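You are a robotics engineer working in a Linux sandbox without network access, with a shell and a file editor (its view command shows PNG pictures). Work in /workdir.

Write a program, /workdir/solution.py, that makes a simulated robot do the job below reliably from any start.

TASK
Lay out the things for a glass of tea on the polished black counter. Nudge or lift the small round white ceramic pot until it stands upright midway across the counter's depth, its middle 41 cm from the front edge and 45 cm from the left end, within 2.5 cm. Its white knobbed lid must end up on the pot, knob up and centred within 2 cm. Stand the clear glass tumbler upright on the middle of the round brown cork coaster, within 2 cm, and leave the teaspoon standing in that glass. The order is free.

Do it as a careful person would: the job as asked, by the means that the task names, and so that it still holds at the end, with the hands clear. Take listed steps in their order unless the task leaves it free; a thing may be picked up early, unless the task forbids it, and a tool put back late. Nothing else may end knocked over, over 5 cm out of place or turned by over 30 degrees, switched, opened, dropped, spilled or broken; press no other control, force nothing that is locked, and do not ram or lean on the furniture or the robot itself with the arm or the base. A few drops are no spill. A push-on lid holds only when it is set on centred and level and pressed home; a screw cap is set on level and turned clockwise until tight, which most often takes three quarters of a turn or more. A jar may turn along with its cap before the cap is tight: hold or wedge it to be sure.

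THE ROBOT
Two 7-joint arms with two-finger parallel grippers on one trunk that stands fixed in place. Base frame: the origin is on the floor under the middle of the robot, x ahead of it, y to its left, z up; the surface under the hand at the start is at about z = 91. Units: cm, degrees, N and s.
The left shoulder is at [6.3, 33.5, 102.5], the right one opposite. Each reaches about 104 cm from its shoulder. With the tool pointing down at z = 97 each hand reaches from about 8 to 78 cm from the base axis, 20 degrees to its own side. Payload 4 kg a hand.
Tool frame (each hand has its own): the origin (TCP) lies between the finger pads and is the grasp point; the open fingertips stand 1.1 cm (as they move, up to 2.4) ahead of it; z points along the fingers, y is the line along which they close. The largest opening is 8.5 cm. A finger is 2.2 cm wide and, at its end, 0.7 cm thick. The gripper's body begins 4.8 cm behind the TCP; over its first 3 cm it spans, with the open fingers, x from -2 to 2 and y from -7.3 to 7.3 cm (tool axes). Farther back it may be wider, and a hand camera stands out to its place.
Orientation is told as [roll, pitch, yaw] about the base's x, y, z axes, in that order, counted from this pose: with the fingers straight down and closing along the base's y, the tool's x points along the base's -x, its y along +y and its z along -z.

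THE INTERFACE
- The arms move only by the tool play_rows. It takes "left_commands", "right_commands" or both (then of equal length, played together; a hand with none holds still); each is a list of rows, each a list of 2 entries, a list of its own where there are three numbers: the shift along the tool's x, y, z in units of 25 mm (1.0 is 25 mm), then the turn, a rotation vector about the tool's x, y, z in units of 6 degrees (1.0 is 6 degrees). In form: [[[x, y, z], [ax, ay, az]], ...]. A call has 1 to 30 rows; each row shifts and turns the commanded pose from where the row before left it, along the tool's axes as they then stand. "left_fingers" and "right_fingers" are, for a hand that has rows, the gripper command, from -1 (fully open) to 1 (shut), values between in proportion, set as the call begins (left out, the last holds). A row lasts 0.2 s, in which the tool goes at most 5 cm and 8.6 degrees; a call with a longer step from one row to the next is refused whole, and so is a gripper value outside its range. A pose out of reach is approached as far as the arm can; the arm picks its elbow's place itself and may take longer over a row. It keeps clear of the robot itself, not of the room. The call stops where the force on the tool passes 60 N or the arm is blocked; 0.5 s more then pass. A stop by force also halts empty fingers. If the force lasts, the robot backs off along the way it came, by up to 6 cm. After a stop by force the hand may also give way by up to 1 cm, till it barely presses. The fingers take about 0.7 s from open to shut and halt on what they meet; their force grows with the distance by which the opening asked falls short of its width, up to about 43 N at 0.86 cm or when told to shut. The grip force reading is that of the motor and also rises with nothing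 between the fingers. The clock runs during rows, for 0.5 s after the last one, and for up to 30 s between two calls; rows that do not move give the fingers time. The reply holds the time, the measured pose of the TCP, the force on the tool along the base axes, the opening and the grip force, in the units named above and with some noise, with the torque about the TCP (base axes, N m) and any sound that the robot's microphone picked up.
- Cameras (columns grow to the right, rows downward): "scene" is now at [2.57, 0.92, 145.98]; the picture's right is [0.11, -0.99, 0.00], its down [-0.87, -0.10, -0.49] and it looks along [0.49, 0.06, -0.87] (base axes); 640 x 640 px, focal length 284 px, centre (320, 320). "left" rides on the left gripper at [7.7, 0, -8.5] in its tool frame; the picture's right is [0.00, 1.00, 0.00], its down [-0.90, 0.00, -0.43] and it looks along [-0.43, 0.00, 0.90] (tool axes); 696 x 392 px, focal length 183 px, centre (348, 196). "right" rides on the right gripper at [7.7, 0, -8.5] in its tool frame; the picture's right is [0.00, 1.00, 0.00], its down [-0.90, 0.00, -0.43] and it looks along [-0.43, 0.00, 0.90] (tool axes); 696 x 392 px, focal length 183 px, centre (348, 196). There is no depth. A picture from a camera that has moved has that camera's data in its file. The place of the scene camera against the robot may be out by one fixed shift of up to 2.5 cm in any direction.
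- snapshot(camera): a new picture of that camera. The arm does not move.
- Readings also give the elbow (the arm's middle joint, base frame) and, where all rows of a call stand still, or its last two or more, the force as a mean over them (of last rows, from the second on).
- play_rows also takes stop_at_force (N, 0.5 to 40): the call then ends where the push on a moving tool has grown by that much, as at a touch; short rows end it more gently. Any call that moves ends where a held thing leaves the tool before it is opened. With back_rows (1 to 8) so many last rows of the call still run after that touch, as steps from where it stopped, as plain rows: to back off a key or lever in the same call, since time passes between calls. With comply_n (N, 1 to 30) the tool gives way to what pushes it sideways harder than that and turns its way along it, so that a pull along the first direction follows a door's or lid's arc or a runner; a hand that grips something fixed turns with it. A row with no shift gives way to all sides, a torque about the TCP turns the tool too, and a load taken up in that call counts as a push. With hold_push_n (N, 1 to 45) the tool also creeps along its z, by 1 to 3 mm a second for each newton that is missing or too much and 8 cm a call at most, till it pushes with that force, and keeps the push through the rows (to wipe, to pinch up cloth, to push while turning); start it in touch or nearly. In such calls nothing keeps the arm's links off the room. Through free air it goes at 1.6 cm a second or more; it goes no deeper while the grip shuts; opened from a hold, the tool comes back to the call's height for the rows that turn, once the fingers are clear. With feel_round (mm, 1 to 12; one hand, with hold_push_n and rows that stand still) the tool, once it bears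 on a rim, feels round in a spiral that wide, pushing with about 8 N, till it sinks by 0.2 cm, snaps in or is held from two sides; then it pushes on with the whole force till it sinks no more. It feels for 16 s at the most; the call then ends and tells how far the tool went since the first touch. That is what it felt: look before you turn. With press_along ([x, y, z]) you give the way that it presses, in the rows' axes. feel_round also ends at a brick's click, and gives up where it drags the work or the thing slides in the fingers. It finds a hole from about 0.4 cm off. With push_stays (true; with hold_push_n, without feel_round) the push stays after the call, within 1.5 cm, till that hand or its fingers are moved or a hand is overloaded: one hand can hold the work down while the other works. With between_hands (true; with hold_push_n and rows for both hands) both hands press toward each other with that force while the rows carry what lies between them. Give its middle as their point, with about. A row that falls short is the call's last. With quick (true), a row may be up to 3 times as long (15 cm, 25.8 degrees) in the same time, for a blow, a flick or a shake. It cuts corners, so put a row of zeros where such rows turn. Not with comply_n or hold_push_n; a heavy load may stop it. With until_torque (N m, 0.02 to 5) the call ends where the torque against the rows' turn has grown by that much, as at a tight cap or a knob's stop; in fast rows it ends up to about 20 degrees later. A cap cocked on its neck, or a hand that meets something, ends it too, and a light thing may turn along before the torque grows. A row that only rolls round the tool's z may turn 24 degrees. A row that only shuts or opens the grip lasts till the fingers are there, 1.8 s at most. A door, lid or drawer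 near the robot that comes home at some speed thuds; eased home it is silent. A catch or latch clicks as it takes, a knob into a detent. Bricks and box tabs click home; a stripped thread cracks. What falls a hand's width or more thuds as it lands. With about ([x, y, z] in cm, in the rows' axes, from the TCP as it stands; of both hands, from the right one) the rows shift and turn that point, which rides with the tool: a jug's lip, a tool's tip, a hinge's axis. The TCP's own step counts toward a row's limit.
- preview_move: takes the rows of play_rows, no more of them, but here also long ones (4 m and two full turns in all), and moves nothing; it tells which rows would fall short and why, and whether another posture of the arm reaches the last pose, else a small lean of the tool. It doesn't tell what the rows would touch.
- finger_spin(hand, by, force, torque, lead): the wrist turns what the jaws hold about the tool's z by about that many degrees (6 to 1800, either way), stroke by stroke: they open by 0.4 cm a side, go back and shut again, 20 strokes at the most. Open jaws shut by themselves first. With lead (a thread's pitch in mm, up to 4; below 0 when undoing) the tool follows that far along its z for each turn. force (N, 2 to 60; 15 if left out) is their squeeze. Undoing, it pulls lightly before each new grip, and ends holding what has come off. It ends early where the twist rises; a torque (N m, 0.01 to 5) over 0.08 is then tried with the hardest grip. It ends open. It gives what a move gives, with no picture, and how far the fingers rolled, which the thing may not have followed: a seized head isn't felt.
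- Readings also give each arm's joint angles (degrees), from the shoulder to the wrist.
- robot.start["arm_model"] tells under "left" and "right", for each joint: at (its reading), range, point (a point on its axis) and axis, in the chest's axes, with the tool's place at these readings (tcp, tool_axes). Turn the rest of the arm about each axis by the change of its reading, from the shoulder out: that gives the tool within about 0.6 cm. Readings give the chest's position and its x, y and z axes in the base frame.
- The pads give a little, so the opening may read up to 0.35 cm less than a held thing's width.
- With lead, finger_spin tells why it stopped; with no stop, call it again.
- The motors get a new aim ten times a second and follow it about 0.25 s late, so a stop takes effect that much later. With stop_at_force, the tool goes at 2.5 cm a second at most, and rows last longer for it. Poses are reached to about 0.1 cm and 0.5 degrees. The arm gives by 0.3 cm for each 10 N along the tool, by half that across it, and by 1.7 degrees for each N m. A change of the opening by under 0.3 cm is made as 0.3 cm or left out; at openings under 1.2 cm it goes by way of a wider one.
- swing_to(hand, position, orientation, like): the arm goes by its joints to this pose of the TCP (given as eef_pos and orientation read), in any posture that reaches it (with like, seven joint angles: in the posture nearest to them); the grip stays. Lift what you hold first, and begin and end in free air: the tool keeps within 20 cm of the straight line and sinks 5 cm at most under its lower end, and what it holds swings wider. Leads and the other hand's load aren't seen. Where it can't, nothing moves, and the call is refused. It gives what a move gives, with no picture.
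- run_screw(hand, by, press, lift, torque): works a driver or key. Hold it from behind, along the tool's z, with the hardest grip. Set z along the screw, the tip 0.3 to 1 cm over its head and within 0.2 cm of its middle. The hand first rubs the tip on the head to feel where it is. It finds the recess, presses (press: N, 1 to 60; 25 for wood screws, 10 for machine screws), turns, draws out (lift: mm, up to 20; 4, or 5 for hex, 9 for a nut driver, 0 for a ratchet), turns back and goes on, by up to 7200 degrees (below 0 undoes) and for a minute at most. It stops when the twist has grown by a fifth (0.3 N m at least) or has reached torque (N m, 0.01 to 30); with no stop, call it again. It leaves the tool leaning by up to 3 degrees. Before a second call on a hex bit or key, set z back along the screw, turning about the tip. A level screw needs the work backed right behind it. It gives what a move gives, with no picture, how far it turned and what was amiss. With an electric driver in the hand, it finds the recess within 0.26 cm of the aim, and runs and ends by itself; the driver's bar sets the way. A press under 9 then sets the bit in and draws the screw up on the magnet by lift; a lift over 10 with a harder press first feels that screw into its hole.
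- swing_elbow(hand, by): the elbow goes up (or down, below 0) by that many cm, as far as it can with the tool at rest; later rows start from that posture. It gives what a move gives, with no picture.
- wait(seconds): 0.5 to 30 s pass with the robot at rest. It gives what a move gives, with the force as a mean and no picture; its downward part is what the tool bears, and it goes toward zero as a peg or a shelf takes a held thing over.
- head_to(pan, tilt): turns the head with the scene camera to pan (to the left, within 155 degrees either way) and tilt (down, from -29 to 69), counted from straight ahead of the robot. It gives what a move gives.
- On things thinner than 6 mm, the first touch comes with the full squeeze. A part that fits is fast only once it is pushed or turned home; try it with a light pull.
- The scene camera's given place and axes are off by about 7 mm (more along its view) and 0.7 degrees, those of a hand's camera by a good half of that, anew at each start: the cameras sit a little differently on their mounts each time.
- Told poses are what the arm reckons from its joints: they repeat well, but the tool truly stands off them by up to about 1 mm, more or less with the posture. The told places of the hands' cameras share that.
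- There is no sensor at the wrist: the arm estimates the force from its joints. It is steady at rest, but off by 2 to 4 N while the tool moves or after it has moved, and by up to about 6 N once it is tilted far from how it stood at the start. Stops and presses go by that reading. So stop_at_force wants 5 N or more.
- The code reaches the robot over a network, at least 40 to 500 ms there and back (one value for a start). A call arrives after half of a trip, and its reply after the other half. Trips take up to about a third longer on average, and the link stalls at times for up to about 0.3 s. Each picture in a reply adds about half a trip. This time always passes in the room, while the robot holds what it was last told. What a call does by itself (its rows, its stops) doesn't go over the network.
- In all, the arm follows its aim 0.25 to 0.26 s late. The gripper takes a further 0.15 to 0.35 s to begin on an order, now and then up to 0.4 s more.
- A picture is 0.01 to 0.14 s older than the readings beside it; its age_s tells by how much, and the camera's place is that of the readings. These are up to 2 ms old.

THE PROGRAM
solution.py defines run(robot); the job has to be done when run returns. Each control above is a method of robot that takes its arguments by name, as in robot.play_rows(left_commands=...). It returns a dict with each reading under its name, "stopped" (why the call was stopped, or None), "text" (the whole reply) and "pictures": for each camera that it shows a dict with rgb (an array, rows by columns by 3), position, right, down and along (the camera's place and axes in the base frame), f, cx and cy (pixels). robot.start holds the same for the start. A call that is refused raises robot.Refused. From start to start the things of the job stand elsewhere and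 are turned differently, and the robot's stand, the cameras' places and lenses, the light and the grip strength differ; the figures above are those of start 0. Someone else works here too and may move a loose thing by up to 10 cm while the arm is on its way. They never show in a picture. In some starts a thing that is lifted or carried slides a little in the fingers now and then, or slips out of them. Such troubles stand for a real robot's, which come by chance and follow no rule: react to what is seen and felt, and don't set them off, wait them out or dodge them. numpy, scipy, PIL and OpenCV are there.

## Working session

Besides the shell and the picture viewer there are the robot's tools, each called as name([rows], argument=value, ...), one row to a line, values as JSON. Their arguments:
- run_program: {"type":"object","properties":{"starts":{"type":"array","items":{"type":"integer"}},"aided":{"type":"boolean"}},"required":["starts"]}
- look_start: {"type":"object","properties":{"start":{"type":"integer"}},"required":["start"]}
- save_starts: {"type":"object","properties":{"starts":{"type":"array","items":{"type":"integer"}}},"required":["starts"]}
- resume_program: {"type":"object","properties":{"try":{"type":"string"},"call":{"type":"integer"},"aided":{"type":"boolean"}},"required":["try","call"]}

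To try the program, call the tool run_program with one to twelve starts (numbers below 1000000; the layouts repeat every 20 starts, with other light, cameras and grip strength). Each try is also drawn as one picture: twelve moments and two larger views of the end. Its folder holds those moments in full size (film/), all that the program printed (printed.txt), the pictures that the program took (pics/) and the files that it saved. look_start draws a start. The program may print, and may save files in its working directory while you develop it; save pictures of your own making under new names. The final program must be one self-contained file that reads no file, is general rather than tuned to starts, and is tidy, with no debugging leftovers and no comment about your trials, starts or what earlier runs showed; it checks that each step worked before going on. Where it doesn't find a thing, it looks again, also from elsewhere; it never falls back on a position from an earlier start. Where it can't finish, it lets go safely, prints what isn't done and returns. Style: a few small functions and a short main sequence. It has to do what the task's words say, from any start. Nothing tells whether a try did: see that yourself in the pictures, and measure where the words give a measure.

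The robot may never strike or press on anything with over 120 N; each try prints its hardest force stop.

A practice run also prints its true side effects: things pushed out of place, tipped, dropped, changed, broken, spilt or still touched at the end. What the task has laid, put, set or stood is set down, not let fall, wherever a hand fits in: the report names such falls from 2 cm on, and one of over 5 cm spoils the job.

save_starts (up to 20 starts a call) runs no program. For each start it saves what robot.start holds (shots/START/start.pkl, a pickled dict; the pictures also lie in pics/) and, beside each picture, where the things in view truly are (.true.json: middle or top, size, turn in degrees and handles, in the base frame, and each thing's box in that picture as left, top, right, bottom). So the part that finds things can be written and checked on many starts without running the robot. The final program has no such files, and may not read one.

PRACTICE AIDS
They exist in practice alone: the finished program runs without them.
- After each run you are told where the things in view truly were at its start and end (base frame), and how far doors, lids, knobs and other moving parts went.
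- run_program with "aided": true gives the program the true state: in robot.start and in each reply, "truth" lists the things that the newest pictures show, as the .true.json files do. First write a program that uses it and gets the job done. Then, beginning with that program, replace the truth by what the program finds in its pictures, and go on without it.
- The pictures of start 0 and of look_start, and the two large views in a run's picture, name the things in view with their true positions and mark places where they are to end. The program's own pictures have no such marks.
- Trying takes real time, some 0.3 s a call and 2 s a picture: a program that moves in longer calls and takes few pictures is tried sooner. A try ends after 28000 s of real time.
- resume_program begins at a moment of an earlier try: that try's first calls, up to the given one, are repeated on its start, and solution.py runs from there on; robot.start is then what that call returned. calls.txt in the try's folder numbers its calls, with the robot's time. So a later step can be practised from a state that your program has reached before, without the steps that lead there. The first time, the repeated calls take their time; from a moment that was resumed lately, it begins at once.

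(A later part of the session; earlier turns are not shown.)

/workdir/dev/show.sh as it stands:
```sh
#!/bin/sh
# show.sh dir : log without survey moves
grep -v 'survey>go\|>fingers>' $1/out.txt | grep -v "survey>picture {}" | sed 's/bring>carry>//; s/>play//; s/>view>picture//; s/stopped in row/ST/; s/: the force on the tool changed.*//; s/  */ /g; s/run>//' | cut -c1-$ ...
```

```bash
cd /workdir && dev/show.sh runs/029_start134 165 | sed -n '/^real run/,$p' | grep -v "way \[\|find coaster\|find glass\|find spoon\|untwist\|survey>travel\|park>" | sed -n 14,105p
```

```text
 [370] r place>go>order n=4 p=[40.34, -5.22, 102.35] q3=-10.8 q67=[31.1, 14.3] ely=-32.8 F=[-0.2, -2.8, -5.2] o=7.8 
 [372] r place>travel>go>order n=27 p=[48.0, -15.89, 102.45] q3=-2.8 q67=[39.0, 12.5] ely=-32.31 F=[-1.0, -0.7, -2.8] o=5.62 ST 8 (right hand): the held thing left t
 [375] r give_up_load>feel>order n=14 p=[47.97, -15.87, 102.59] q3=-2.8 q67=[39.2, 12.5] ely=-32.3 F=[-0.9, -0.4, -2.4] o=0.27 ST 3 (right hand)
 [380] r give_up_load>let_go>back_off>go>order n=5 p=[45.38, -17.27, 108.93] q3=-2.4 q67=[51.4, 12.5] ely=-33.8 F=[1.4, -0.4, -3.3] o=8.5 
Looking again: ST 8 (right hand): the held thing left the tool; the commanded pose is now the measured one
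 pic 63 l survey>picture {'mbler': ([45.4, -12.2, 95.6], 0)}
 find pot [ 56.7 -11.59 91. 0. 0. ] 2.75 5.34
 find lid [42.73 21.39 91. 0. 0. ] 2.39
 plan glass coaster 2.4 right (0, 0, 30) [ 45.5 -12.1 91. 30. 0. ] [ 77.4 -33.1 91.6 15. 0. ]
 [433] r pick>travel>go>order n=10 p=[45.92, -11.93, 104.37] q3=-2.9 q67=[34.8, 5.0] ely=-33.01 F=[-0.2, -0.6, 0.9] o=8.5 
 pic 73 r pick {}
 confirm glass [ 45.51 -12.26 91. 0. 0. ] [ 0.04 -0.11 0. 0. 0. ] 2.37
 [434] r pick>go>order n=1 p=[45.86, -12.07, 103.78] q3=-2.8 q67=[33.9, 5.7] ely=-32.91 F=[0.2, -0.8, 0.1] o=8.5 
 pic 74 r pick {}
 confirm glass [ 45.53 -12.23 91. 0. 0. ] [0.02 0.03 0. 0. 0. ] 2.3
 [436] r pick>go>order n=1 p=[45.95, -11.94, 102.87] q3=-2.9 q67=[32.0, 5.5] ely=-32.71 F=[-0.5, -1.2, -1.4] o=8.5 
 [439] r pick>feel>order n=12 p=[45.89, -12.04, 99.33] q3=-3.3 q67=[24.1, 7.4] ely=-31.91 F=[-0.7, -2.0, 0.5] o=8.5 
 [440] r pick>go>order n=1 p=[45.91, -11.99, 99.29] q3=-2.9 q67=[24.6, 5.0] ely=-31.81 F=[-0.8, -1.4, 0.8] o=8.5 
 [443] r place>go>order n=4 p=[45.87, -11.95, 102.32] q3=-3.1 q67=[31.0, 6.1] ely=-32.6 F=[-1.5, 0.3, -4.6] o=7.8 
 [449] r place>travel>go>order n=23 p=[77.89, -33.0, 102.97] q3=6.5 q67=[51.7, 27.5] ely=-34.0 F=[0.2, -1.4, -4.8] o=7.8 
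 pic 75 r place {'mbler': ([77.4, -33.1, 99.2], 0)}
 confirm coaster [ 77.77 -33.04 91. 0. 0. ] [0.35 0.01 0. 0. 0. ] 1.66
 [450] r place>go>order n=1 p=[78.24, -32.89, 102.9] q3=6.8 q67=[53.1, 26.9] ely=-33.89 F=[-1.2, -2.4, -5.0] o=7.8 
 [451] r place>go>order n=1 p=[78.14, -32.9, 102.0] q3=6.0 q67=[50.8, 28.3] ely=-34.1 F=[1.4, -1.5, -4.7] o=7.8 
 [454] r place>feel>order n=11 p=[78.19, -32.93, 99.95] q3=5.9 q67=[48.0, 28.3] ely=-33.99 F=[1.0, -0.8, -2.6] o=7.8 ST 10 (right hand)
 short 0.03
 [458] r let_go>back_off>go>order n=5 p=[74.76, -33.91, 105.98] q3=6.1 q67=[53.9, 27.8] ely=-34.29 F=[1.2, -0.9, -1.6] o=8.5 
 pic 76 r run {'mbler': ([77.7, -33.0, 96.2], 0)}
 confirm glass [ 77.99 -33.02 91.6 15. 0. ] [0.22 0.02 0. 0. 0. ] 2.58
 plan pot spot 1.3 left (0, 0, 20) [ 56.7 -11.6 91. 330. 0. ] [ 74.3 14.6 91. 330. 0. ]
 [471] l pick>travel>go>order n=18 p=[56.52, -11.58, 102.76] q3=-4.0 q67=[63.5, -16.8] ely=16.3 F=[1.6, 0.0, -0.2] o=8.5 
 pic 77 l pick {}
 confirm pot [ 56.64 -11.6 91. 0. 0. ] [-0.05 -0.01 0. 0. 0. ] 2.58
 [472] l pick>go>order n=1 p=[56.46, -11.44, 102.12] q3=-4.0 q67=[62.5, -16.8] ely=16.3 F=[0.2, -1.2, -1.9] o=8.5 
 pic 78 l pick {}
 confirm pot [ 56.62 -11.62 91. 0. 0. ] [-0.02 -0.02 0. 0. 0. ] 2.66
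 [474] l pick>go>order n=1 p=[56.46, -11.55, 101.25] q3=-4.0 q67=[61.1, -17.0] ely=16.1 F=[-0.4, -0.7, -0.5] o=8.5 
 [477] l pick>feel>order n=12 p=[56.47, -11.6, 97.54] q3=-3.8 q67=[55.5, -17.8] ely=15.62 F=[0.9, -2.0, 0.7] o=8.5 
 [478] l pick>go>order n=1 p=[56.48, -11.49, 97.67] q3=-4.1 q67=[56.1, -17.4] ely=15.8 F=[0.8, -1.5, 0.2] o=8.5 
 [482] l place>go>order n=4 p=[56.48, -11.46, 100.79] q3=-4.0 q67=[60.6, -17.1] ely=16.08 F=[-2.0, -0.5, -2.7] o=7.76 
 [484] l place>travel>go>order n=18 p=[61.5, -5.27, 100.59] q3=-5.4 q67=[58.9, -8.6] ely=19.49 F=[1.0, -1.2, 0.0] o=6.63 ST 6 (left hand): the held thing left the to
 [487] l give_up_load>back_off>go>order n=3 p=[60.31, -4.6, 104.29] q3=-5.6 q67=[63.2, -8.5] ely=20.41 F=[1.8, -1.1, -0.8] o=0.0 
 [491] l give_up_load>let_go>back_off>go>order n=5 p=[58.24, -3.32, 110.9] q3=-5.9 q67=[72.2, -8.0] ely=21.82 F=[0.7, 0.1, -1.2] o=8.5 
Looking again: ST 6 (left hand): the held thing left the tool; the commanded pose is now the measured one
 pic 79 l survey>picture {' bowl': ([55.6, -6.5, 95.1], 59)}
 find pot [55.15 -6.04 91. 0. 0. ] 1.12 -1.22
 find lid [42.72 21.4 91. 0. 0. ] 2.45 1.4
 plan pot spot 1.3 left (0, 0, 20) [ 55.2 -6. 91. 330. 0. ] [ 74.3 14.6 91. 315. 0. ]
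 [547] l pick>travel>go>order n=13 p=[54.99, -5.92, 102.59] q3=-11.1 q67=[58.5, -16.8] ely=21.29 F=[1.4, -1.6, -1.2] o=8.5 
 pic 89 l pick {}
 confirm pot [55.89 -6.62 91. 0. 0. ] [ 0.74 -0.58 0. 0. 0. ] 0.94
Looking again: the pot is not seen where it should be
 find pot [55.19 -6.06 91. 0. 0. ] 1.14 -1.31
 find lid [42.73 21.4 91. 0. 0. ] 2.43 1.42
 plan pot spot 1.0 left (0, 0, 20) [ 55.2 -6.1 91. 315. 0. ] [ 74.3 14.7 91. 330. 0. ]
 [604] l pick>travel>go>order n=13 p=[55.1, -5.83, 102.56] q3=11.9 q67=[58.3, 14.5] ely=18.38 F=[1.6, 0.5, 1.6] o=8.5 
 pic 100 l pick {}
 confirm pot [55.77 -6.55 91. 0. 0. ] [ 0.57 -0.49 0. 0. 0. ] 0.92
Looking again: the pot is not seen where it should be
 find pot [55.16 -6.05 91. 0. 0. ] 1.11 -1.01
 find lid [42.74 21.39 91. 0. 0. ] 2.42 1.38
 plan pot spot 1.4 left (0, 0, 20) [ 55.2 -6.1 91. 330. 0. ] [74.3 14.6 91. 0. 0. ]
 [663] l pick>travel>go>order n=13 p=[54.9, -6.13, 102.68] q3=10.5 q67=[57.7, -7.2] ely=17.72 F=[0.2, -0.2, -0.2] o=8.5 
 pic 111 l pick {}
 confirm pot [55.9 -6.62 91. 0. 0. ] [ 0.74 -0.56 0. 0. 0. ] 0.95
Looking again: the pot is not seen where it should be
 find pot [55.1 -6.02 91. 0. 0. ] 1.03 -1.0
 find lid [42.73 21.38 91. 0. 0. ] 2.42 1.28
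 plan pot spot 1.7 left (0, 0, 20) [ 55.1 -6. 91. 315. 0. ] [ 74.3 14.6 91. 315. 0. ]
 [722] l pick>travel>go>order n=13 p=[55.05, -5.93, 102.72] q3=-0.3 q67=[57.5, 9.0] ely=20.62 F=[0.0, -1.4, 0.3] o=8.5 
 pic 122 l pick {}
 confirm pot [55.75 -6.6 91. 0. 0. ] [ 0.65 -0.58 0. 0. 0. ] 0.94
Looking again: the pot is not seen where it should be
 find pot [55.15 -6.02 91. 0. 0. ] 1.01 -0.96
 find lid [42.73 21.4 91. 0. 0. ] 2.43 1.27
 plan pot spot 1.3 left (0, 0, 20) [ 55.1 -6. 91. 330. 0. ] [ 74.3 14.7 91. 345. 0. ]
 [784] l pick>travel>go>order n=15 p=[55.13, -5.88, 102.77] q3=14.2 q67=[57.5, -5.0] ely=17.29 F=[1.9, -1.3, -0.1] o=8.5 
 pic 133 l pick {}
 confirm pot [55.93 -6.6 91. 0. 0. ] [ 0.78 -0.58 0. 0. 0. ] 0.98
Looking again: the pot is not seen where it should be
 find pot [55.13 -6.05 91. 0. 0. ] 1.05 -1.12
 find lid [42.72 21.38 91. 0. 0. ] 2.39 1.3
 plan pot spot 1.4 left (0, 0, 20) [ 55.1 -6.1 91. 285. 0. ] [74.2 14.6 91. 0. 0. ]
 [843] l pick>travel>go>order n=15 p=[55.17, -5.95, 102.78] q3=3.7 q67=[66.0, 49.6] ely=20.39 F=[0.8, -0.7, 0.9] o=8.5 
 pic 144 l pick {}
 confirm pot [55.56 -6.7 91. 0. 0. ] [ 0.42 -0.65 0. 0. 0. ] 1.0
 [845] l pick>go>order n=1 p=[55.47, -6.53, 102.17] q3=3.8 q67=[66.1, 48.7] ely=19.9 F=[-0.5, 0.0, 0.5] o=8.5 
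 pic 145 l pick {}
 confirm pot [55.59 -6.74 91. 0. 0. ] [ 0.03 -0.03 0. 0. 0. ] 0.97
 [846] l pick>go>order n=1 p=[55.5, -6.52, 101.14] q3=3.5 q67=[64.0, 49.7] ely=19.92 F=[1.7, -0.4, -1.9] o=8.5 
 [849] l pick>feel>order n=12 p=[55.58, -6.63, 97.67] q3=2.8 q67=[59.4, 50.5] ely=19.5 F=[0.2, 0.6, 1.5] o=8.5 
 [850] l pick>go>order n=1 p=[55.52, -6.65, 97.75] q3=2.8 q67=[59.0, 51.0] ely=19.5 F=[1.1, 0.3, -0.5] o=8.5 
```

```bash
cd /workdir && cat dev/sol.py | sed -n 1,380p
```

```text
"""Lay out the things for a glass of tea: glass on coaster, pot on its spot, lid on pot, spoon in glass.

A pose is [x, y, z, heading, lean] in cm and degrees. For a hand, heading is the direction of its
camera's side, and lean tips the fingers that way. For a thing, the point is the middle of its
underside, and heading and lean are those of its long axis (toward the spoon's bowl).
"""
import itertools
from collections import namedtuple

import cv2
import numpy as np
from scipy import ndimage
from scipy.optimize import least_squares
from scipy.spatial.transform import Rotation

TOP = 91.0                                       # height of the counter
SPOT = (41.0, 45.0)                              # the pot's place, from the front edge and the left end
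AREA = np.array([(15.0, -65.0), (105.0, 70.0)])  # the part of the room that is mapped
STOPS = np.array([(42, 30, 118, -90, 0), (47, 14, 117, -115, 0), (56, 22, 116, -15, 30), (41, 10, 118, 0, 15),
                  (39, 30, 118, 0, 0)])          # from where the left hand looks; the right mirrors it
UPPER_ARM, FOREARM, FLANGE = 42.1, 31.4, 31.0    # shoulder to elbow to wrist to TCP
UP = np.array([0, 0, 1.0, 0, 0])
DOWNWARD = np.diag([-1.0, 1.0, -1.0])
GREY, BROWN, BLUE = (0.3, 0.5, 0.2), (1, 0, -1), (0, 0, 1)
STILL = [[0, 0, 0], [0, 0, 0]]                   # a row that does not move
WIDE = 8.52                                      # the fingers' largest opening
ROUNDS = 20                                      # how often the work is taken up anew before giving up
RANDOM = np.random.default_rng(0)


class Trouble(Exception):
    """Something is not as expected, so the counter has to be looked over again."""


def axes(poses):
    """The axes (as columns) of one pose or of an array of poses."""
    turns = Rotation.from_euler("yz", poses[..., [4, 3]].reshape(-1, 2) + [0, 180], degrees=True)
    return (turns.as_matrix() @ DOWNWARD).reshape(poses.shape[:-1] + (3, 3))


def unwrap(angle, near):
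    return (angle - near + 180) % 360 - 180 + near


def apart(a, b):
    return np.linalg.norm(a[..., :2] - b[..., :2], axis=-1)


def ahead(poses, distance):
    """The poses shifted level along their heading."""
    heading = np.radians(poses[..., 3:4])
    return poses + distance * (np.cos(heading) * np.eye(5)[0] + np.sin(heading) * np.eye(5)[1])


def backed(poses, distance):
    """The poses drawn back along the fingers."""
    return poses - distance * axes(poses)[..., 2] @ np.eye(3, 5)


def turned(pose, headings=range(0, 360, 15)):
    return np.array([np.r_[pose[:3], heading, pose[4]] for heading in headings])


# ------------------------------------------------------------------ the things

def ring(radius, height, sign=1):
    """An outline has rows of (place as x + iy, direction toward the brighter side, height)."""
    spoke = np.exp(2j * np.pi * np.arange(60) / 60)
    return np.column_stack([radius * spoke, -sign * spoke, np.full(60, height)])


def spoon_outline(heights):
    """The spoon's outline, given the heights of its handle, neck and tip."""
    along = np.linspace(-7, 1.8, 14)
    half_width = np.interp(along, [-7, -5.5, -3, 0, 1.8], [0.45, 0.58, 0.44, 0.25, 0.22])
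    angle = np.linspace(-2.6, 2.6, 20)
    place = np.r_[along + 1j * half_width, along - 1j * half_width, 4.95 + 2.5 * np.cos(angle) + 1.6j * np.sin(angle)]
    normal = np.r_[np.full(28, 1j), 1.6 * np.cos(angle) + 2.5j * np.sin(angle)]
    height = np.interp(place.real, [-5.5, 2, 7.4], heights)
    return np.column_stack([place, normal / abs(normal), np.round(height / 0.3) * 0.3])


# tone: the mix of colours that shows the outline; power: 2 for edges of either sign;
# near, far: the least score that counts, in one close view and in the views from all round
Look = namedtuple("Look", "outline tone power near far")
LOOKS = {
    "coaster": [Look(ring(5.05, 0.6), BROWN, 1, 0.38, 0.8)],
    "pot": [Look(np.vstack([ring(3.9, 6.5), ring(3.45, 6.5, -1)]), GREY, 1, 0.22, 0.44),
            Look(ring(3.95, 6.8), GREY, 1, 0.45, 0.92)],                   # with its lid on
    "lid": [Look(ring(3.95, 1.0), GREY, 1, 0.45, 0.92)],
    "glass": [Look(ring(3.9, 9.2), GREY, 2, 0.2, 0.4)],
    "spoon": [Look(spoon_outline([0.2, 1.4, 0.8]), GREY, 2, 0.27, 0.7),
              Look(spoon_outline([1.5, 0.5, 0.3]), GREY, 2, 0.31, 0.7)],   # upside down
}
POT_MOUTH = Look(ring(3.45, 6.5, -1), GREY, 1, 0.12, 0.24)
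CORNER = Look(np.array([(n, 1j, 0) for n in range(50)] + [(-2j * n, 1, 0) for n in range(50)]), GREY, 2, 0.25, 0.5)
HEIGHTS = {"coaster": 0.6, "pot": 6.5, "lid": 3.6, "glass": 9.2, "spoon": 1.5}

# pinch: the point held, in the thing's axes; lead: how far it lies ahead of the TCP; opening: the fingers' gap before;
# widths: its range while they hold; cost: how much the grip is shunned; turn, lean: the hand's against the thing's
Grip = namedtuple("Grip", "pinch lead opening widths cost turn lean")
UPRIGHT = list(itertools.product([0], [0, 10, 20, 30]))
LENGTHWISE = list(itertools.product([180, 0], [25, 15, 0, -15]))
GRIPS = {
    "glass": [Grip((0, 0, -9.1), -0.9, WIDE, (7.2, 8.5), 0, *way) for way in UPRIGHT],
    "pot": [Grip((0, 0, -6.2), 0.5, WIDE, (7.1, 8.5), 0, *way) for way in UPRIGHT],
    "lid": [Grip((0, 0, -2.9), 1.75, 4.0, (1.3, 2.6), 0, *way) for way in UPRIGHT],
    "spoon": [Grip((-3.2, 0, -0.6), 1.8, 3.0, (0.2, 1.5), 0, *way) for way in LENGTHWISE]    # by the handle
           + [Grip((4.9, 0, -0.6), 1.8, 4.8, (0.2, 3.9), 20, *way) for way in LENGTHWISE],   # by the bowl, if hemmed in
}

# What each thing goes onto, and how far above that one's underside it then rests.
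SUPPORTS = {"glass": ("coaster", 0.6), "pot": ("spot", 0.0), "lid": ("pot", 5.8), "spoon": ("glass", 6.65)}


# ------------------------------------------------------------------ seeing

class View:
    """A hand camera's picture; mount is the shift and turn by which the camera sits off its told pose."""

    def __init__(self, picture, mount):
        told = np.column_stack([picture[k] for k in ("right", "down", "along")])
        self.position = picture["position"] + told @ mount[:3]
        self.axes = told @ Rotation.from_rotvec(np.radians(mount[3:])).as_matrix()
        self.rgb, self.f = picture["rgb"], picture["f"]
        self.centre = np.array([picture["cx"], picture["cy"]]) - 0.5

    def pixels(self, points):
        local = (points - self.position) @ self.axes
        return self.centre + self.f * local[..., :2] / np.maximum(local[..., 2:], 1e-3)

    def on_counter(self, pixels):
        rays = np.column_stack([(pixels - self.centre) / self.f, np.ones(len(pixels))]) @ self.axes.T
        return self.position[:2] + rays[:, :2] * (TOP - self.position[2]) / rays[:, 2:]

    def sample(self, points, tone):
        """The brightness at a grid of points, and which of them are in the picture."""
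        image = np.sqrt(np.maximum(self.rgb @ np.float32(tone), 0) + 5)
        pixels = self.pixels(points).astype("f")
        seen = ((pixels > 2) & (pixels < np.array(image.shape[::-1]) - 3)).all(-1)
        return cv2.remap(image, pixels, None, cv2.INTER_CUBIC, borderMode=cv2.BORDER_REPLICATE), seen

    def grain(self, points):
        """The stone's fine pattern, evened out in contrast, and where it is free of glare."""
        image, seen = self.sample(points, GREY)
        fine = blur(image, 0.8) - blur(image, 4)
        return fine / np.sqrt(blur(fine * fine, 3) + 5e-4), seen & (image < 12)

    def edges(self, points, step, look):
        """Edge directions as complex numbers that are short where the edge is faint."""
        image, seen = self.sample(points, look.tone)
        image = blur(image, 0.7)
        slope = cv2.Scharr(image, -1, 0, 1) + 1j * cv2.Scharr(image, -1, 1, 0)
        energy = abs(slope) ** 2
        edge = (seen * slope / np.sqrt(energy + blur(energy, 0.8 / step) + 0.3)) ** look.power
        return blur(edge.real, 0.9) + 1j * blur(edge.imag, 0.9), seen


def blur(image, sigma):
    return cv2.GaussianBlur(image, (0, 0), sigma)


def grid(box, z, step):
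    x, y = np.meshgrid(*(np.arange(low, high, step) for low, high in box.T), indexing="ij")
    return np.stack([x, y, np.full_like(x, z)], -1)


def around(pose, distance):
    return pose[:2] + [[-distance], [distance]]


def summit(scores):
    """Row and column of the highest score, to a fraction of a cell."""
    row, column = np.unravel_index(scores.argmax(), scores.shape)
    peak = np.pad(scores, 1, mode="reflect")[row:row + 3, column:column + 3]
    return np.array([row, column]) + [(a - c) / (2 * (a - 2 * b + c) - 1e-9) for a, b, c in (peak[:, 1], peak[1])]


def matches(first, second, step, reach, half=14):
    """The pixels at which two views show the same patches of stone."""
    points = grid(AREA, TOP, step)
    (a, a_usable), (b, b_usable) = first.grain(points), second.grain(points)
    pairs = []
    for row, column in itertools.product(*(range(half + reach, n - half - reach, half) for n in a.shape)):
        patch, window = (np.s_[row - n:row + n + 1, column - n:column + n + 1] for n in (half, half + reach))
        if a_usable[patch].all() and b_usable[patch].all():
            scores = cv2.matchTemplate(b[window], a[patch], cv2.TM_CCOEFF_NORMED)
            if scores.max() > 0.5:
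                pairs.append((points[row, column], points[row, column] + np.r_[(summit(scores) - reach) * step, 0]))
    pairs = np.reshape(pairs, (-1, 2, 3))
    return first.pixels(pairs[:, 0]), second.pixels(pairs[:, 1])


def calibrate(pictures):
    """The camera mount that makes its pictures of the counter agree."""
    def mismatch(mount):
        gaps = [View(p, mount).on_counter(a) - View(q, mount).on_counter(b) for p, q, a, b in pairs]
        return np.r_[np.concatenate(gaps).ravel(), 0.05 * mount]

    mount = np.zeros(6)
    for step, reach in (0.25, 12), (0.2, 4):
        pairs = [(p, q, *matches(View(p, mount), View(q, mount), step, reach))
                 for p, q in itertools.combinations(pictures, 2)]
        mount = least_squares(mismatch, mount, loss="cauchy", f_scale=0.1).x
    return mount


def search(look, views, box, z, headings=(0,), step=0.16, taken=()):
    """An outline's best pose within a box, off the places taken, and its fit (1 and more counts as seen)."""
    pad = int(abs(look.outline[:, 0]).max() / step) + 2
    layers = {}
    for height in np.unique(look.outline[:, 2]):
        points = grid(box + [[-pad * step], [pad * step]], z + height.real, step)
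        edges, seen = zip(*(view.edges(points, step, look) for view in views))
        layers[height] = sum(edges) / np.sqrt(np.maximum(sum(seen), 1), dtype="f")
    free = np.full(points.shape[:2], True)
    for place in taken:
        free &= apart(points, place) > 5
    free, results = free[pad:-pad, pad:-pad], []
    for heading in headings:
        scores, turn = np.zeros(free.shape, "f"), np.exp(1j * np.radians(heading))
        for place, normal, height in look.outline:
            cell = np.round(place * turn / step) + pad * (1 + 1j)
            patch = layers[height][int(cell.real):, int(cell.imag):][:free.shape[0], :free.shape[1]]
            scores += (patch * np.complex64(normal * turn).conjugate() ** look.power).real
        fits = scores * free / (len(look.outline) * (look.far if len(views) > 1 else look.near))
        results.append((np.r_[box[0] + summit(fits) * step, z, heading, 0], fits.max()))
    return max(results, key=lambda result: result[1])


def recognise(name, *where, **options):
    """Search for a thing by each of its looks and keep the best."""
    return max((search(look, *where, **options) for look in LOOKS[name]), key=lambda result: result[1])


def leaning_spoon(views, glass):
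    """The pose of a spoon that leans in the glass, and its fit: three views show its handle as a line over the rim."""
    rim = ahead(turned(glass + HEIGHTS["glass"] * UP, range(0, 360, 2)), -3.3)[:, None]
    along, lines = np.linspace(-3, 4.5, 25)[:, None], []
    points = np.vstack([ahead(rim, -along * np.cos(slope)) + along * np.sin(slope) * UP
                        for slope in np.radians([45, 60, 75])])[..., :3]
    for view in views:
        across = np.cross(points - view.position, np.gradient(points, axis=1))
        across *= 0.9 / np.linalg.norm(across, axis=-1, keepdims=True)
        (middle, seen), (left, _), (right, _) = (view.sample(points + n * across, BLUE) for n in (0, 1, -1))
        bright, dark = middle - np.maximum(left, right), np.minimum(left, right) - middle
        lines.append((seen * np.clip([bright, dark], 0, 1.5)).mean(-1).max(0))
    fits = np.sort(lines, 0)[-3:].mean(0) / 0.9
    return np.r_[glass[:2], glass[2] + SUPPORTS["spoon"][1], 2 * fits.argmax() % 360, 0], fits.max()


def relief(views, candidates):
    """The height of all large things that hide the bare counter within a mask, on a grid of 1 cm."""
    points = grid(AREA, TOP, 0.25)
    bare = np.zeros((len(views),) + points.shape[:2], "f")
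    grains = [view.grain(points) for view in views]
    for (i, (a, a_usable)), (j, (b, b_usable)) in itertools.combinations(enumerate(grains), 2):
        alike = 2 * blur(a * b, 5) / (blur(a * a + b * b, 5) + 0.01)
        bare[[i, j]] = np.maximum(bare[[i, j]], alike * (blur(np.float32(a_usable & b_usable), 5) > 0.9))
    heights, solid = np.zeros(candidates.shape), candidates.copy()
    for height in range(2, 21, 3):
        for view, shown in zip(views, bare):
            scale = (view.position[2] - TOP) / (view.position[2] - TOP - height)
            cells = np.float32(view.position + (points[::4, ::4] - view.position) * scale - points[0, 0]) / 0.25
            solid &= cv2.remap(shown, cells[..., 1], cells[..., 0], cv2.INTER_LINEAR) < 0.55
        solid = ndimage.binary_opening(solid, iterations=2)
        heights[solid] = height + 1 if height < 20 else 30
        solid = ndimage.binary_dilation(solid) & candidates
    return heights


def underside(name, pose):
    """Points round the underside of a thing."""
    places = LOOKS["pot" if name == "spot" else name][0].outline[::4, 0]
    return pose[:3] + np.column_stack([places.real, places.imag, 0 * places.real]) @ axes(pose).T


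class Scene:
    """What is where on the counter, as found in views from all round.

    Each step of leniency lets fainter outlines count as seen and takes 1 cm of padding off the clutter.
    """

    def __init__(self, views, leniency):
        self.least_fit = 1 - 0.1 * leniency
        self.corner, fit = search(CORNER, views, np.array([(15.0, 35), (50, 80)]), TOP, range(-4, 5), 0.25)
        if fit < self.least_fit:
            raise Trouble("the counter's edges were not found")
        self.poses, self.covered = {}, False
        for name in LOOKS:
            self.poses[name] = self.find(name, views)
        points = grid(AREA, TOP, 1.0)
        candidates = self.from_edges(points)[..., 0] > 2
        for name in LOOKS:
            candidates &= ndimage.distance_transform_edt(self.stamp(name) == 0) > 3
        self.clutter = ndimage.minimum_filter(relief(views, candidates), 2 * leniency + 1)
        self.poses["spot"] = self.corner + np.r_[axes(self.corner)[:, :2] @ SPOT, 0, 0]

    def find(self, name, views):
        """Look for a thing all over the counter and on what it belongs on."""
        box = self.corner[:2] + [(0, -120), (54, 0)]
        headings = range(0, 360, 4) if name == "spoon" else (0,)
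        taken = [pose for other, pose in self.poses.items() if other != "coaster" or name != "glass"]
        options = [recognise(name, views, box, TOP, headings, taken=taken)]
        if name == "spoon":
            options.append(leaning_spoon(views, self.poses["glass"]))
        elif name == "glass" or name == "lid" and self.covered:
            below, rise = self.poses[SUPPORTS[name][0]], SUPPORTS[name][1]
            pose, fit = recognise(name, views, around(below, 2.5), below[2] + rise)
            options.append((pose, 1.25 * fit))
        pose, fit = max(options, key=lambda option: option[1])
        print("  find", name, pose.round(2), *(round(float(o[1]), 2) for o in options), *[round(float(search(POT_MOUTH, views, around(pose, 0.3), TOP)[1]), 2)] * (name == "pot"))  # DEV
        if fit < self.least_fit:
            raise Trouble(f"the {name} was not found")
        if name == "pot":
            self.covered = search(POT_MOUTH, views, around(pose, 0.3), TOP)[1] < 1
        return pose

    def confirm(self, name, view):
        """Measure a thing's pose anew from close by; it has to be about where it was."""
        old = self.poses[name]
        turns = np.arange(-12, 13) if name == "spoon" else np.zeros(1)
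        new, fit = recognise(name, [view], around(old, 1.3), old[2], old[3] + turns, 0.1)
        print("  confirm", name, new.round(2), (new - old).round(2), round(float(fit), 2))  # DEV
        if fit < self.least_fit:
            raise Trouble(f"the {name} is not seen where it should be")
        self.poses[name] = new
        return (new - old) * [1, 1, 0, 0, 0]

    def is_done(self, name):
        support, rise = SUPPORTS[name]
        pose, below = self.poses[name], self.poses[support]
        return apart(pose, below) < 1.6 and abs(pose[2] - below[2] - rise) < 0.1

    def is_in_way(self, name, support):
        pose = self.poses[name]
        return pose[2] == TOP and apart(underside(name, pose), self.poses[support]).min() < 5.5

    def turns(self, name):
        """A thing's pose with each heading along which a hand may take it."""
        if name == "glass" and self.is_done("spoon"):
            return turned(self.poses[name], self.poses["spoon"][3] + np.array([0, 180]))
        return self.poses[name][None] if name == "spoon" else turned(self.poses[name])

    def from_edges(self, points):
        """How far points lie behind the counter's front edge and from the wall at its left end."""
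        return (points - self.corner[:3]) @ axes(self.corner)[:, :2]

    def stamp(self, name):
        """A height map of one thing."""
        pose, heights = self.poses[name], np.zeros(np.diff(AREA, axis=0)[0].astype(int))
        cells = np.int32(np.round(underside(name, pose)[:, :2] - AREA[0]))
        top = pose[2] - TOP + (7.5 if name == "spoon" and pose[2] > TOP else HEIGHTS[name])
        return cv2.fillConvexPoly(heights, cv2.convexHull(cells[:, ::-1].copy()), top)

    def room(self, without=None):
        """A function that tells how far points are from the counter and from all that stands on it."""
        away = [without] + [name for name in GRIPS if SUPPORTS[name][0] == without and self.is_done(name)]
        heights = np.max([self.clutter] + [self.stamp(name) for name in LOOKS if name not in away], 0)
        field = ndimage.distance_transform_edt(np.arange(45) > heights[..., None] + 0.5)
        return lambda points: ndimage.map_coordinates(
            field, np.moveaxis(points - np.r_[AREA[0], TOP], -1, 0), order=1, mode="nearest")


# ------------------------------------------------------------------ the arms

class Arm:
    """One arm with its gripper and camera."""

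    def __init__(self, robot, name):
        self.robot, self.name, self.readings = robot, name, robot.start
        self.side = 1 if name == "left" else -1
        self.shoulder = np.array([6.3, 33.5 * self.side, 102.5])
        self.rest = np.array([38.0, 33, 118, 0, 0] if name == "left" else [32.0, -62, 118, -30, 0])
        self.mount = None

    def read(self, what):
        return np.array(self.readings[f"{self.name}_{what}"])

    def azimuth(self, poses):
```

```bash
cd /workdir && cat dev/sol.py | sed -n 380,740p
```

```text
    def azimuth(self, poses):
        return np.degrees(np.arctan2(poses[..., 1] - self.shoulder[1], poses[..., 0] - self.shoulder[0]))

    def tool_axes(self):
        return Rotation.from_euler("xyz", self.read("orientation"), degrees=True).as_matrix() @ DOWNWARD

    def pose(self):
        position, (x, y, z) = self.read("eef_pos"), self.tool_axes().T
        heading, lean = np.degrees(np.arctan2([y[0], x[2]], [-y[1], -z[2]]))
        return np.r_[position, unwrap(heading, self.azimuth(position) - self.side * self.read("joint angles")[6]), lean]

    def order(self, control, **options):
        """Give the robot an order; tell why it was stopped, if so."""
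        try:
            self.readings = control(**options)
        except self.robot.Refused as refusal:
            raise Trouble(refusal) from None
        return self.readings["stopped"]

    def play(self, rows, **options):
        for first in range(0, len(rows), 30):
            stopped = self.order(self.robot.play_rows, **{self.name + "_commands": rows[first:first + 30]}, **options)
            if stopped:
                return stopped

    def untwist(self):
        """Turn the upper arm back about its own axis, in free air: twisted, it lets the elbow swing far out."""
        turn, tilt, twist, elbow, _, bend, roll = self.read("joint angles").tolist()
        if abs(twist) > 25:
            position, orientation = self.read("eef_pos").tolist(), self.read("orientation").tolist()
            self.order(self.robot.swing_to, hand=self.name, position=position, orientation=orientation,
                       like=[turn - twist, tilt, 0, elbow, 0, bend, roll])

    def rows(self, poses, step):
        """Rows that lead through the poses in straight lines."""
        last, frame, rows = self.pose(), self.tool_axes(), []
        for pose in poses:
            count = int(max(np.linalg.norm((pose - last)[:3]) / step, np.linalg.norm((pose - last)[3:]) / 7.5)) + 1
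            for point in np.linspace(last, pose, count + 1)[1:]:
                turn = np.degrees(Rotation.from_matrix(frame.T @ axes(point)).as_rotvec())
                rows.append([(frame.T @ (point - last)[:3] / 2.5).tolist(), (turn / 6).tolist()])
                last, frame = point, axes(point)
        return rows

    def go(self, *poses, step=4.0):
        if self.side * (self.read("elbow")[1] - posture(self, self.pose())[1][1]) > 4:
            self.order(self.robot.swing_elbow, hand=self.name, by=10)
        stopped = self.play(self.rows(poses, step))
        if stopped or np.any(abs(self.pose() - poses[-1]) > [1.5, 1.5, 1.5, 5, 5]):
            raise Trouble(stopped or f"the {self.name} hand did not get where it was sent")

    def feel(self, pose):
        """Creep down to a pose until a touch; tell how far above it that came."""
        self.play(self.rows([pose], 0.3), stop_at_force=6)
        return self.pose()[2] - pose[2]

    def seat(self):
        """Feel round with what is held until it sinks into its seat."""
        self.play([STILL] * 3, hold_push_n=8, feel_round=4, press_along=(-self.tool_axes()[2]).tolist())

    def fingers(self, opening):
        self.play([STILL] * 5, **{self.name + "_fingers": 1 - 2 * opening / WIDE})

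    def holds(self, grip):
        return grip.widths[0] < self.read("opening") < grip.widths[1]

    def is_empty(self):
        self.fingers(0)
        return self.read("opening") <= 0.2

    def back_off(self, distance):
        self.go(backed(self.pose(), distance), step=1.5)

    def picture(self):
        return self.robot.snapshot(camera=self.name)["pictures"][self.name]

    def view(self):
        return View(self.picture(), self.mount)


# ------------------------------------------------------------------ planning

def hand_balls(opening):
    """Balls (x, y, z, radius) in the tool's axes that cover the fingers, the cameras and the wrist."""
    pairs = [(0, opening / 2 + 0.4, 1, 0.9), (0, opening / 2 + 1.3, -2, 1.4), (0, opening / 2 + 2.4, -3.4, 1.6),
             (0, 5.3, -6, 2), (7.7, 3, -9.5, 2.5)]
    return np.array(pairs + [(x, -y, z, r) for x, y, z, r in pairs]
                    + [(0, 0, -9, 4), (0, 0, -15, 4.5), (5, 0, -16, 4), (0, 0, -23, 5), (0, 0, -31, 6.5)])


def loaded_balls(name, pose, hand, grip):
    """The hand's balls and the underside of a thing that it holds."""
    points = (underside(name, pose) - hand[:3]) @ axes(hand)
    return np.vstack([hand_balls(np.mean(grip.widths)), np.c_[points, np.zeros(len(points))]])


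def posture(arm, poses):
    """The wrist's distance from the shoulder, the elbow's place, and the wrist's bend and twist, with the elbow up."""
    tool = axes(poses)
    wrist = poses[..., :3] - FLANGE * tool[..., 2] - arm.shoulder
    span, turn = np.linalg.norm(wrist, axis=-1), np.arctan2(wrist[..., 1], wrist[..., 0])
    cosine = (UPPER_ARM**2 + span**2 - FOREARM**2) / (2 * UPPER_ARM * span)
    rise = np.arcsin(wrist[..., 2] / span) + np.arccos(np.minimum(cosine, 1))
    elbow = UPPER_ARM * np.stack([np.cos(rise) * np.cos(turn), np.cos(rise) * np.sin(turn), np.sin(rise)], -1)
    x, y, z = np.einsum("...i,...ij->j...", wrist - elbow, tool)
    return span, arm.shoulder + elbow, np.degrees(np.arctan2(np.hypot(x, y), z)), np.degrees(np.arctan2(y, x))


def spare(scene, room, arm, poses, balls):
    """What hand poses have to spare before each of their limits, in about cm."""
    span, elbow, bend, twist = posture(arm, poses)
    points, radii = poses[..., None, :3] + balls[:, :3] @ np.swapaxes(axes(poses), -1, -2), balls[:, 3]
    front, wall = np.moveaxis(scene.from_edges(points), -1, 0)
    ground = np.minimum(room(points * [1, 1, 0] + [0, 0, TOP + 3]) + 0.5, (front + 3) / 2)
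    return np.stack([
        73 - span, span - 27, (113 - bend) / 4, (bend - 15) / 4, (150 - abs(twist)) / 8, (72 - abs(poses[..., 4])) / 4,
        scene.from_edges(elbow)[..., 1] - 11 + 0.055 * np.minimum(twist, 0),        # twisting swings the elbow out
        (wall - radii).min(-1),
        (arm.side * points[..., 1] - radii).min(-1) + (54 if arm.side > 0 else 25),  # the other hand at rest
        (room(points) - radii).min(-1),
        np.where(radii == 0, ground, 3).min(-1)], -1)                                # bare counter under the load


def risk(margins):
    """A cost that grows as margins shrink below 3 cm; 1000 and more where one is used up."""
    return (np.maximum(3 - margins, 0) ** 2).sum(-1) + 1000 * (margins.min(-1) < 0)


def travel(scene, arm, end, balls, held=None):
    """Move along the best of many random ways: a high one with an empty hand, a low one with a load."""
    start, count = arm.pose(), 600
    via = start + RANDOM.uniform(0.2, 0.8, (count, 1)) * (end - start)
    via += RANDOM.normal(size=(count, 5)) * np.linspace(0, 1, count)[:, None] * [15, 15, 0, 30, 15]
    low = min(start[2], end[2])
    via[:, 2] = low + RANDOM.random(count) ** (3 if held else 1) * (120 - low)
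    first, last = (pose + UP * RANDOM.random((count, 1)) * np.maximum(via - pose, 0) for pose in (start, end))
    ways = np.stack(np.broadcast_arrays(start, first, via, last, end), 1)
    poses = np.linspace(ways[:, :-1], ways[:, 1:], 16, axis=2)
    margins = spare(scene, scene.room(held), arm, poses, balls)
    margins -= np.minimum(np.minimum(margins[0, 0, 0], margins[0, -1, -1]) - 0.5, 0)
    lengths = np.linalg.norm(np.diff(ways, axis=1) * [1, 1, 1, 0.15, 0.15], axis=-1)
    effort = 1 + 0.15 * abs(poses[..., 2] - (low if held else 114)) + risk(margins)
    best = (effort.mean(-1) * lengths).sum(-1).argmin()
    print("  way", ways[best, 1:].round().tolist(), margins[best].min((0, 1)).round(1))  # DEV
    if margins[best].min() < 0:
        raise Trouble(f"the {arm.name} hand has no free way")
    arm.go(*ways[best, 1:], step=2.0 if held else 4.0)


def hand_poses(arm, grip, poses):
    """The poses of a hand that holds a thing at these poses."""
    hands = (poses + [0, 0, 0, grip.turn, grip.lean]) * [1, 1, 1, 1, -1 if grip.turn else 1]
    hands[..., :3] += axes(poses) @ grip.pinch - grip.lead * axes(hands)[..., 2]
    hands[..., 3] = unwrap(hands[..., 3], arm.azimuth(hands))
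    return hands


def approach(hands, support):
    """The poses from which a hand sees the support past its load, and from which it lowers that load."""
    if support == "glass":
        return ahead(hands, -12) * [1, 1, 1, 1, 0] + [0, 0, 10, 0, 25], hands + 10 * UP
    return ahead(hands, -8 if support == "pot" else 0) + 3 * UP, hands + 3 * UP


def strain(scene, room, arm, grip, hands):
    """The cost of taking or leaving a thing with the hand at each of these poses, and of backing off from there."""
    margins = spare(scene, room, arm, np.array([hands + UP, backed(hands, 7)]), hand_balls(grip.opening))
    awkward = abs(hands[:, 3] - arm.azimuth(hands)) / 100 + abs(hands[:, 4]) / 50
    return risk(margins).sum(0) + awkward + RANDOM.random(len(hands)) / 2


Plan = namedtuple("Plan", "cost arm grip source target")


def plan(scene, arms, name, targets, support=None):
    """The easiest way for one hand to take a thing to one of the target poses, or None."""
    room, sources, plans = scene.room(name), scene.turns(name), []
    for arm, grip in itertools.product(arms, GRIPS[name]):
        takes, leaves = (hand_poses(arm, grip, poses) for poses in (sources, targets))
        taking, leaving = (strain(scene, room, arm, grip, hands) for hands in (takes, leaves))
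        balls = loaded_balls(name, sources[0], takes[0], grip)
        leaving += sum(risk(spare(scene, room, arm, hands, balls)) for hands in approach(leaves, support))
        cost = taking.min() + leaving.min() + grip.cost
        plans.append(Plan(cost, arm, grip, sources[taking.argmin()], targets[leaving.argmin()]))
    best = min(plans, key=lambda option: option.cost)
    print("  plan", name, support, round(best.cost, 1), best.arm.name, best.grip[4:], best.source.round(1), best.target.round(1))  # DEV
    return best if best.cost < 1000 else None


# ------------------------------------------------------------------ doing

def park(scene, arm):
    if np.abs(arm.pose() - arm.rest).max() > 4:
        travel(scene, arm, arm.rest, hand_balls(arm.read("opening")))


def survey(arms, scene, leniency):
    """Look over the counter with both hand cameras, from somewhat different places each time."""
    stops = STOPS + RANDOM.uniform(-1, 1, STOPS.shape) * [2, 2, 0, 12, 0]
    pictures = {arm: [] for arm in arms}
    for part, arm in itertools.product((stops[:1], stops[1:]), arms):
        for stop in part * [1, arm.side, 1, arm.side, 1] - [0, 4, 0, 0, 0]:
            if scene and not pictures[arm]:
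                travel(scene, arm, stop, hand_balls(arm.read("opening")))
                arm.fingers(WIDE)
            else:
                arm.untwist()
                arm.go(stop)
            pictures[arm].append(arm.picture())
    for arm in arms:
        arm.mount = calibrate(pictures[arm])
    return Scene([View(picture, arm.mount) for arm in arms for picture in pictures[arm]], leniency)


def pick(scene, name, move):
    """Come down over a thing in steps, measuring it before each, and grip it."""
    arm, grip, source = move.arm, move.grip, move.source
    arm.fingers(grip.opening)
    travel(scene, arm, hand_poses(arm, grip, source) + 5 * UP, hand_balls(grip.opening))
    for height in 4.5, 3.5:
        shift = scene.confirm(name, arm.view())
        source = scene.poses[name] if name == "spoon" else source + shift
        take = hand_poses(arm, grip, source)
        arm.go(take + height * UP)
    reached = arm.feel(take) < (1.4 if name == "spoon" else 0.75)
    if reached:
        arm.go(arm.pose() + 0.15 * UP if name == "spoon" else take)
        arm.fingers(0)
    if not reached or not arm.holds(grip):
        let_go(arm, grip)
        raise Trouble(f"the {name} was not gripped")
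    return arm.pose(), loaded_balls(name, source, take, grip)


def let_go(arm, grip):
    arm.fingers(grip.opening)
    arm.back_off(7)


def place(scene, name, move, support, balls):
    """Carry the held thing over, measure its support once more and lower it until it rests."""
    arm, grip, target = move.arm, move.grip, move.target
    arm.go(arm.pose() + 3 * UP, step=1.0)
    travel(scene, arm, approach(hand_poses(arm, grip, target), support)[0], balls, name)
    if support in LOOKS:
        target = target + scene.confirm(support, arm.view())
    leave = hand_poses(arm, grip, target)
    above = approach(leave, support)[1]
    arm.go(above, step=2.0)
    arm.go(above - UP, step=1.0)
    short = arm.feel(leave - UP) - 1
    print("  short", round(short, 2))  # DEV
    if support == "pot" and short > 0.3:
        arm.seat()
    if short > 2.6 or (short < -0.7 and name != "spoon") or not arm.holds(grip):
        raise Trouble(f"the {name} did not come down as it should")
    scene.poses[name] = target


def give_up_load(scene, name, move, take, balls):
    """After trouble on the way: set the thing down where it was, or else where it is, or rise clear if it is lost."""
    arm, grip = move.arm, move.grip
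    try:
        if arm.holds(grip):
            arm.go(arm.pose() + UP * (10.5 if name == "spoon" and arm.pose()[2] < TOP + 18 else 2), step=1.0)
            travel(scene, arm, take + 3 * UP, balls, name)
    finally:
        if arm.is_empty():
            arm.back_off(4)
        else:
            arm.feel(arm.pose() + UP * (take[2] - 1 - arm.pose()[2]))
        let_go(arm, grip)


def carry(scene, arms, name, move, support=None):
    """Take a thing to its target and see that it is there."""
    for arm in arms:
        if arm is not move.arm:
            park(scene, arm)
    take, balls = pick(scene, name, move)
    try:
        place(scene, name, move, support, balls)
    except Trouble:
        give_up_load(scene, name, move, take, balls)
        raise
    let_go(move.arm, move.grip)
    if support != "glass":
        scene.confirm(name, move.arm.view())


def set_aside(scene, arms, name):
    """Move a thing to a free place from which the hand nearest to its goal can take it."""
    points = grid(np.array([(scene.corner[0] + 10, -20), (scene.corner[0] + 28, 20)]), TOP, 3.0).reshape(-1, 3)
    others = np.vstack([underside(other, scene.poses[other]) for other in [*LOOKS, "spot"] if other != name]
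                       + [grid(AREA, TOP, 1.0)[scene.clutter > 0]])
    spots = np.vstack([turned(np.r_[point, 0, 0]) for point in points])
    crowding = np.maximum(13 - apart(spots[:, None], others).min(1), 0) ** 2
    taker = min(arms, key=lambda arm: apart(arm.shoulder, scene.poses[SUPPORTS[name][0]]))
    grip = GRIPS[name][0]
    costs = strain(scene, scene.room(name), taker, grip, hand_poses(taker, grip, spots))
    move = plan(scene, arms, name, spots[(costs + crowding).argsort()[:len(spots) // 10]])
    if not move:
        raise Trouble(f"no hand can take the {name}")
    carry(scene, arms, name, move)


def bring(scene, arms, name):
    """Put a thing where it belongs: clear that place first, and hand the thing over if one arm can't do it."""
    support, rise = SUPPORTS[name]
    for other in GRIPS:
        if other not in (name, support) and scene.is_in_way(other, support):
            set_aside(scene, arms, other)
    targets = turned(scene.poses[support] + rise * UP)
    if name == "spoon":
        targets = ahead(targets, -1.1) + [0, 0, 2.3, 0, -75]
    move = plan(scene, arms, name, targets, support)
    if not move:
        set_aside(scene, arms, name)
        move = plan(scene, arms, name, targets, support)
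    if not move:
        raise Trouble(f"no hand can bring the {name} to its place")
    carry(scene, arms, name, move, support)


def run(robot):
    arms, scene, undone = [Arm(robot, "left"), Arm(robot, "right")], None, list(GRIPS)
    for number in range(ROUNDS + 1):
        try:
            scene = survey(arms, scene, leniency=number // 7)
            undone = [name for name in GRIPS if not scene.is_done(name)]
            if not undone or number == ROUNDS:
                break
            for name in undone:
                bring(scene, arms, name)
        except Trouble as trouble:
            print("Looking again:", trouble)
    print("Not seen in its place: " + ", ".join(undone) if undone else "All is laid out.")
```

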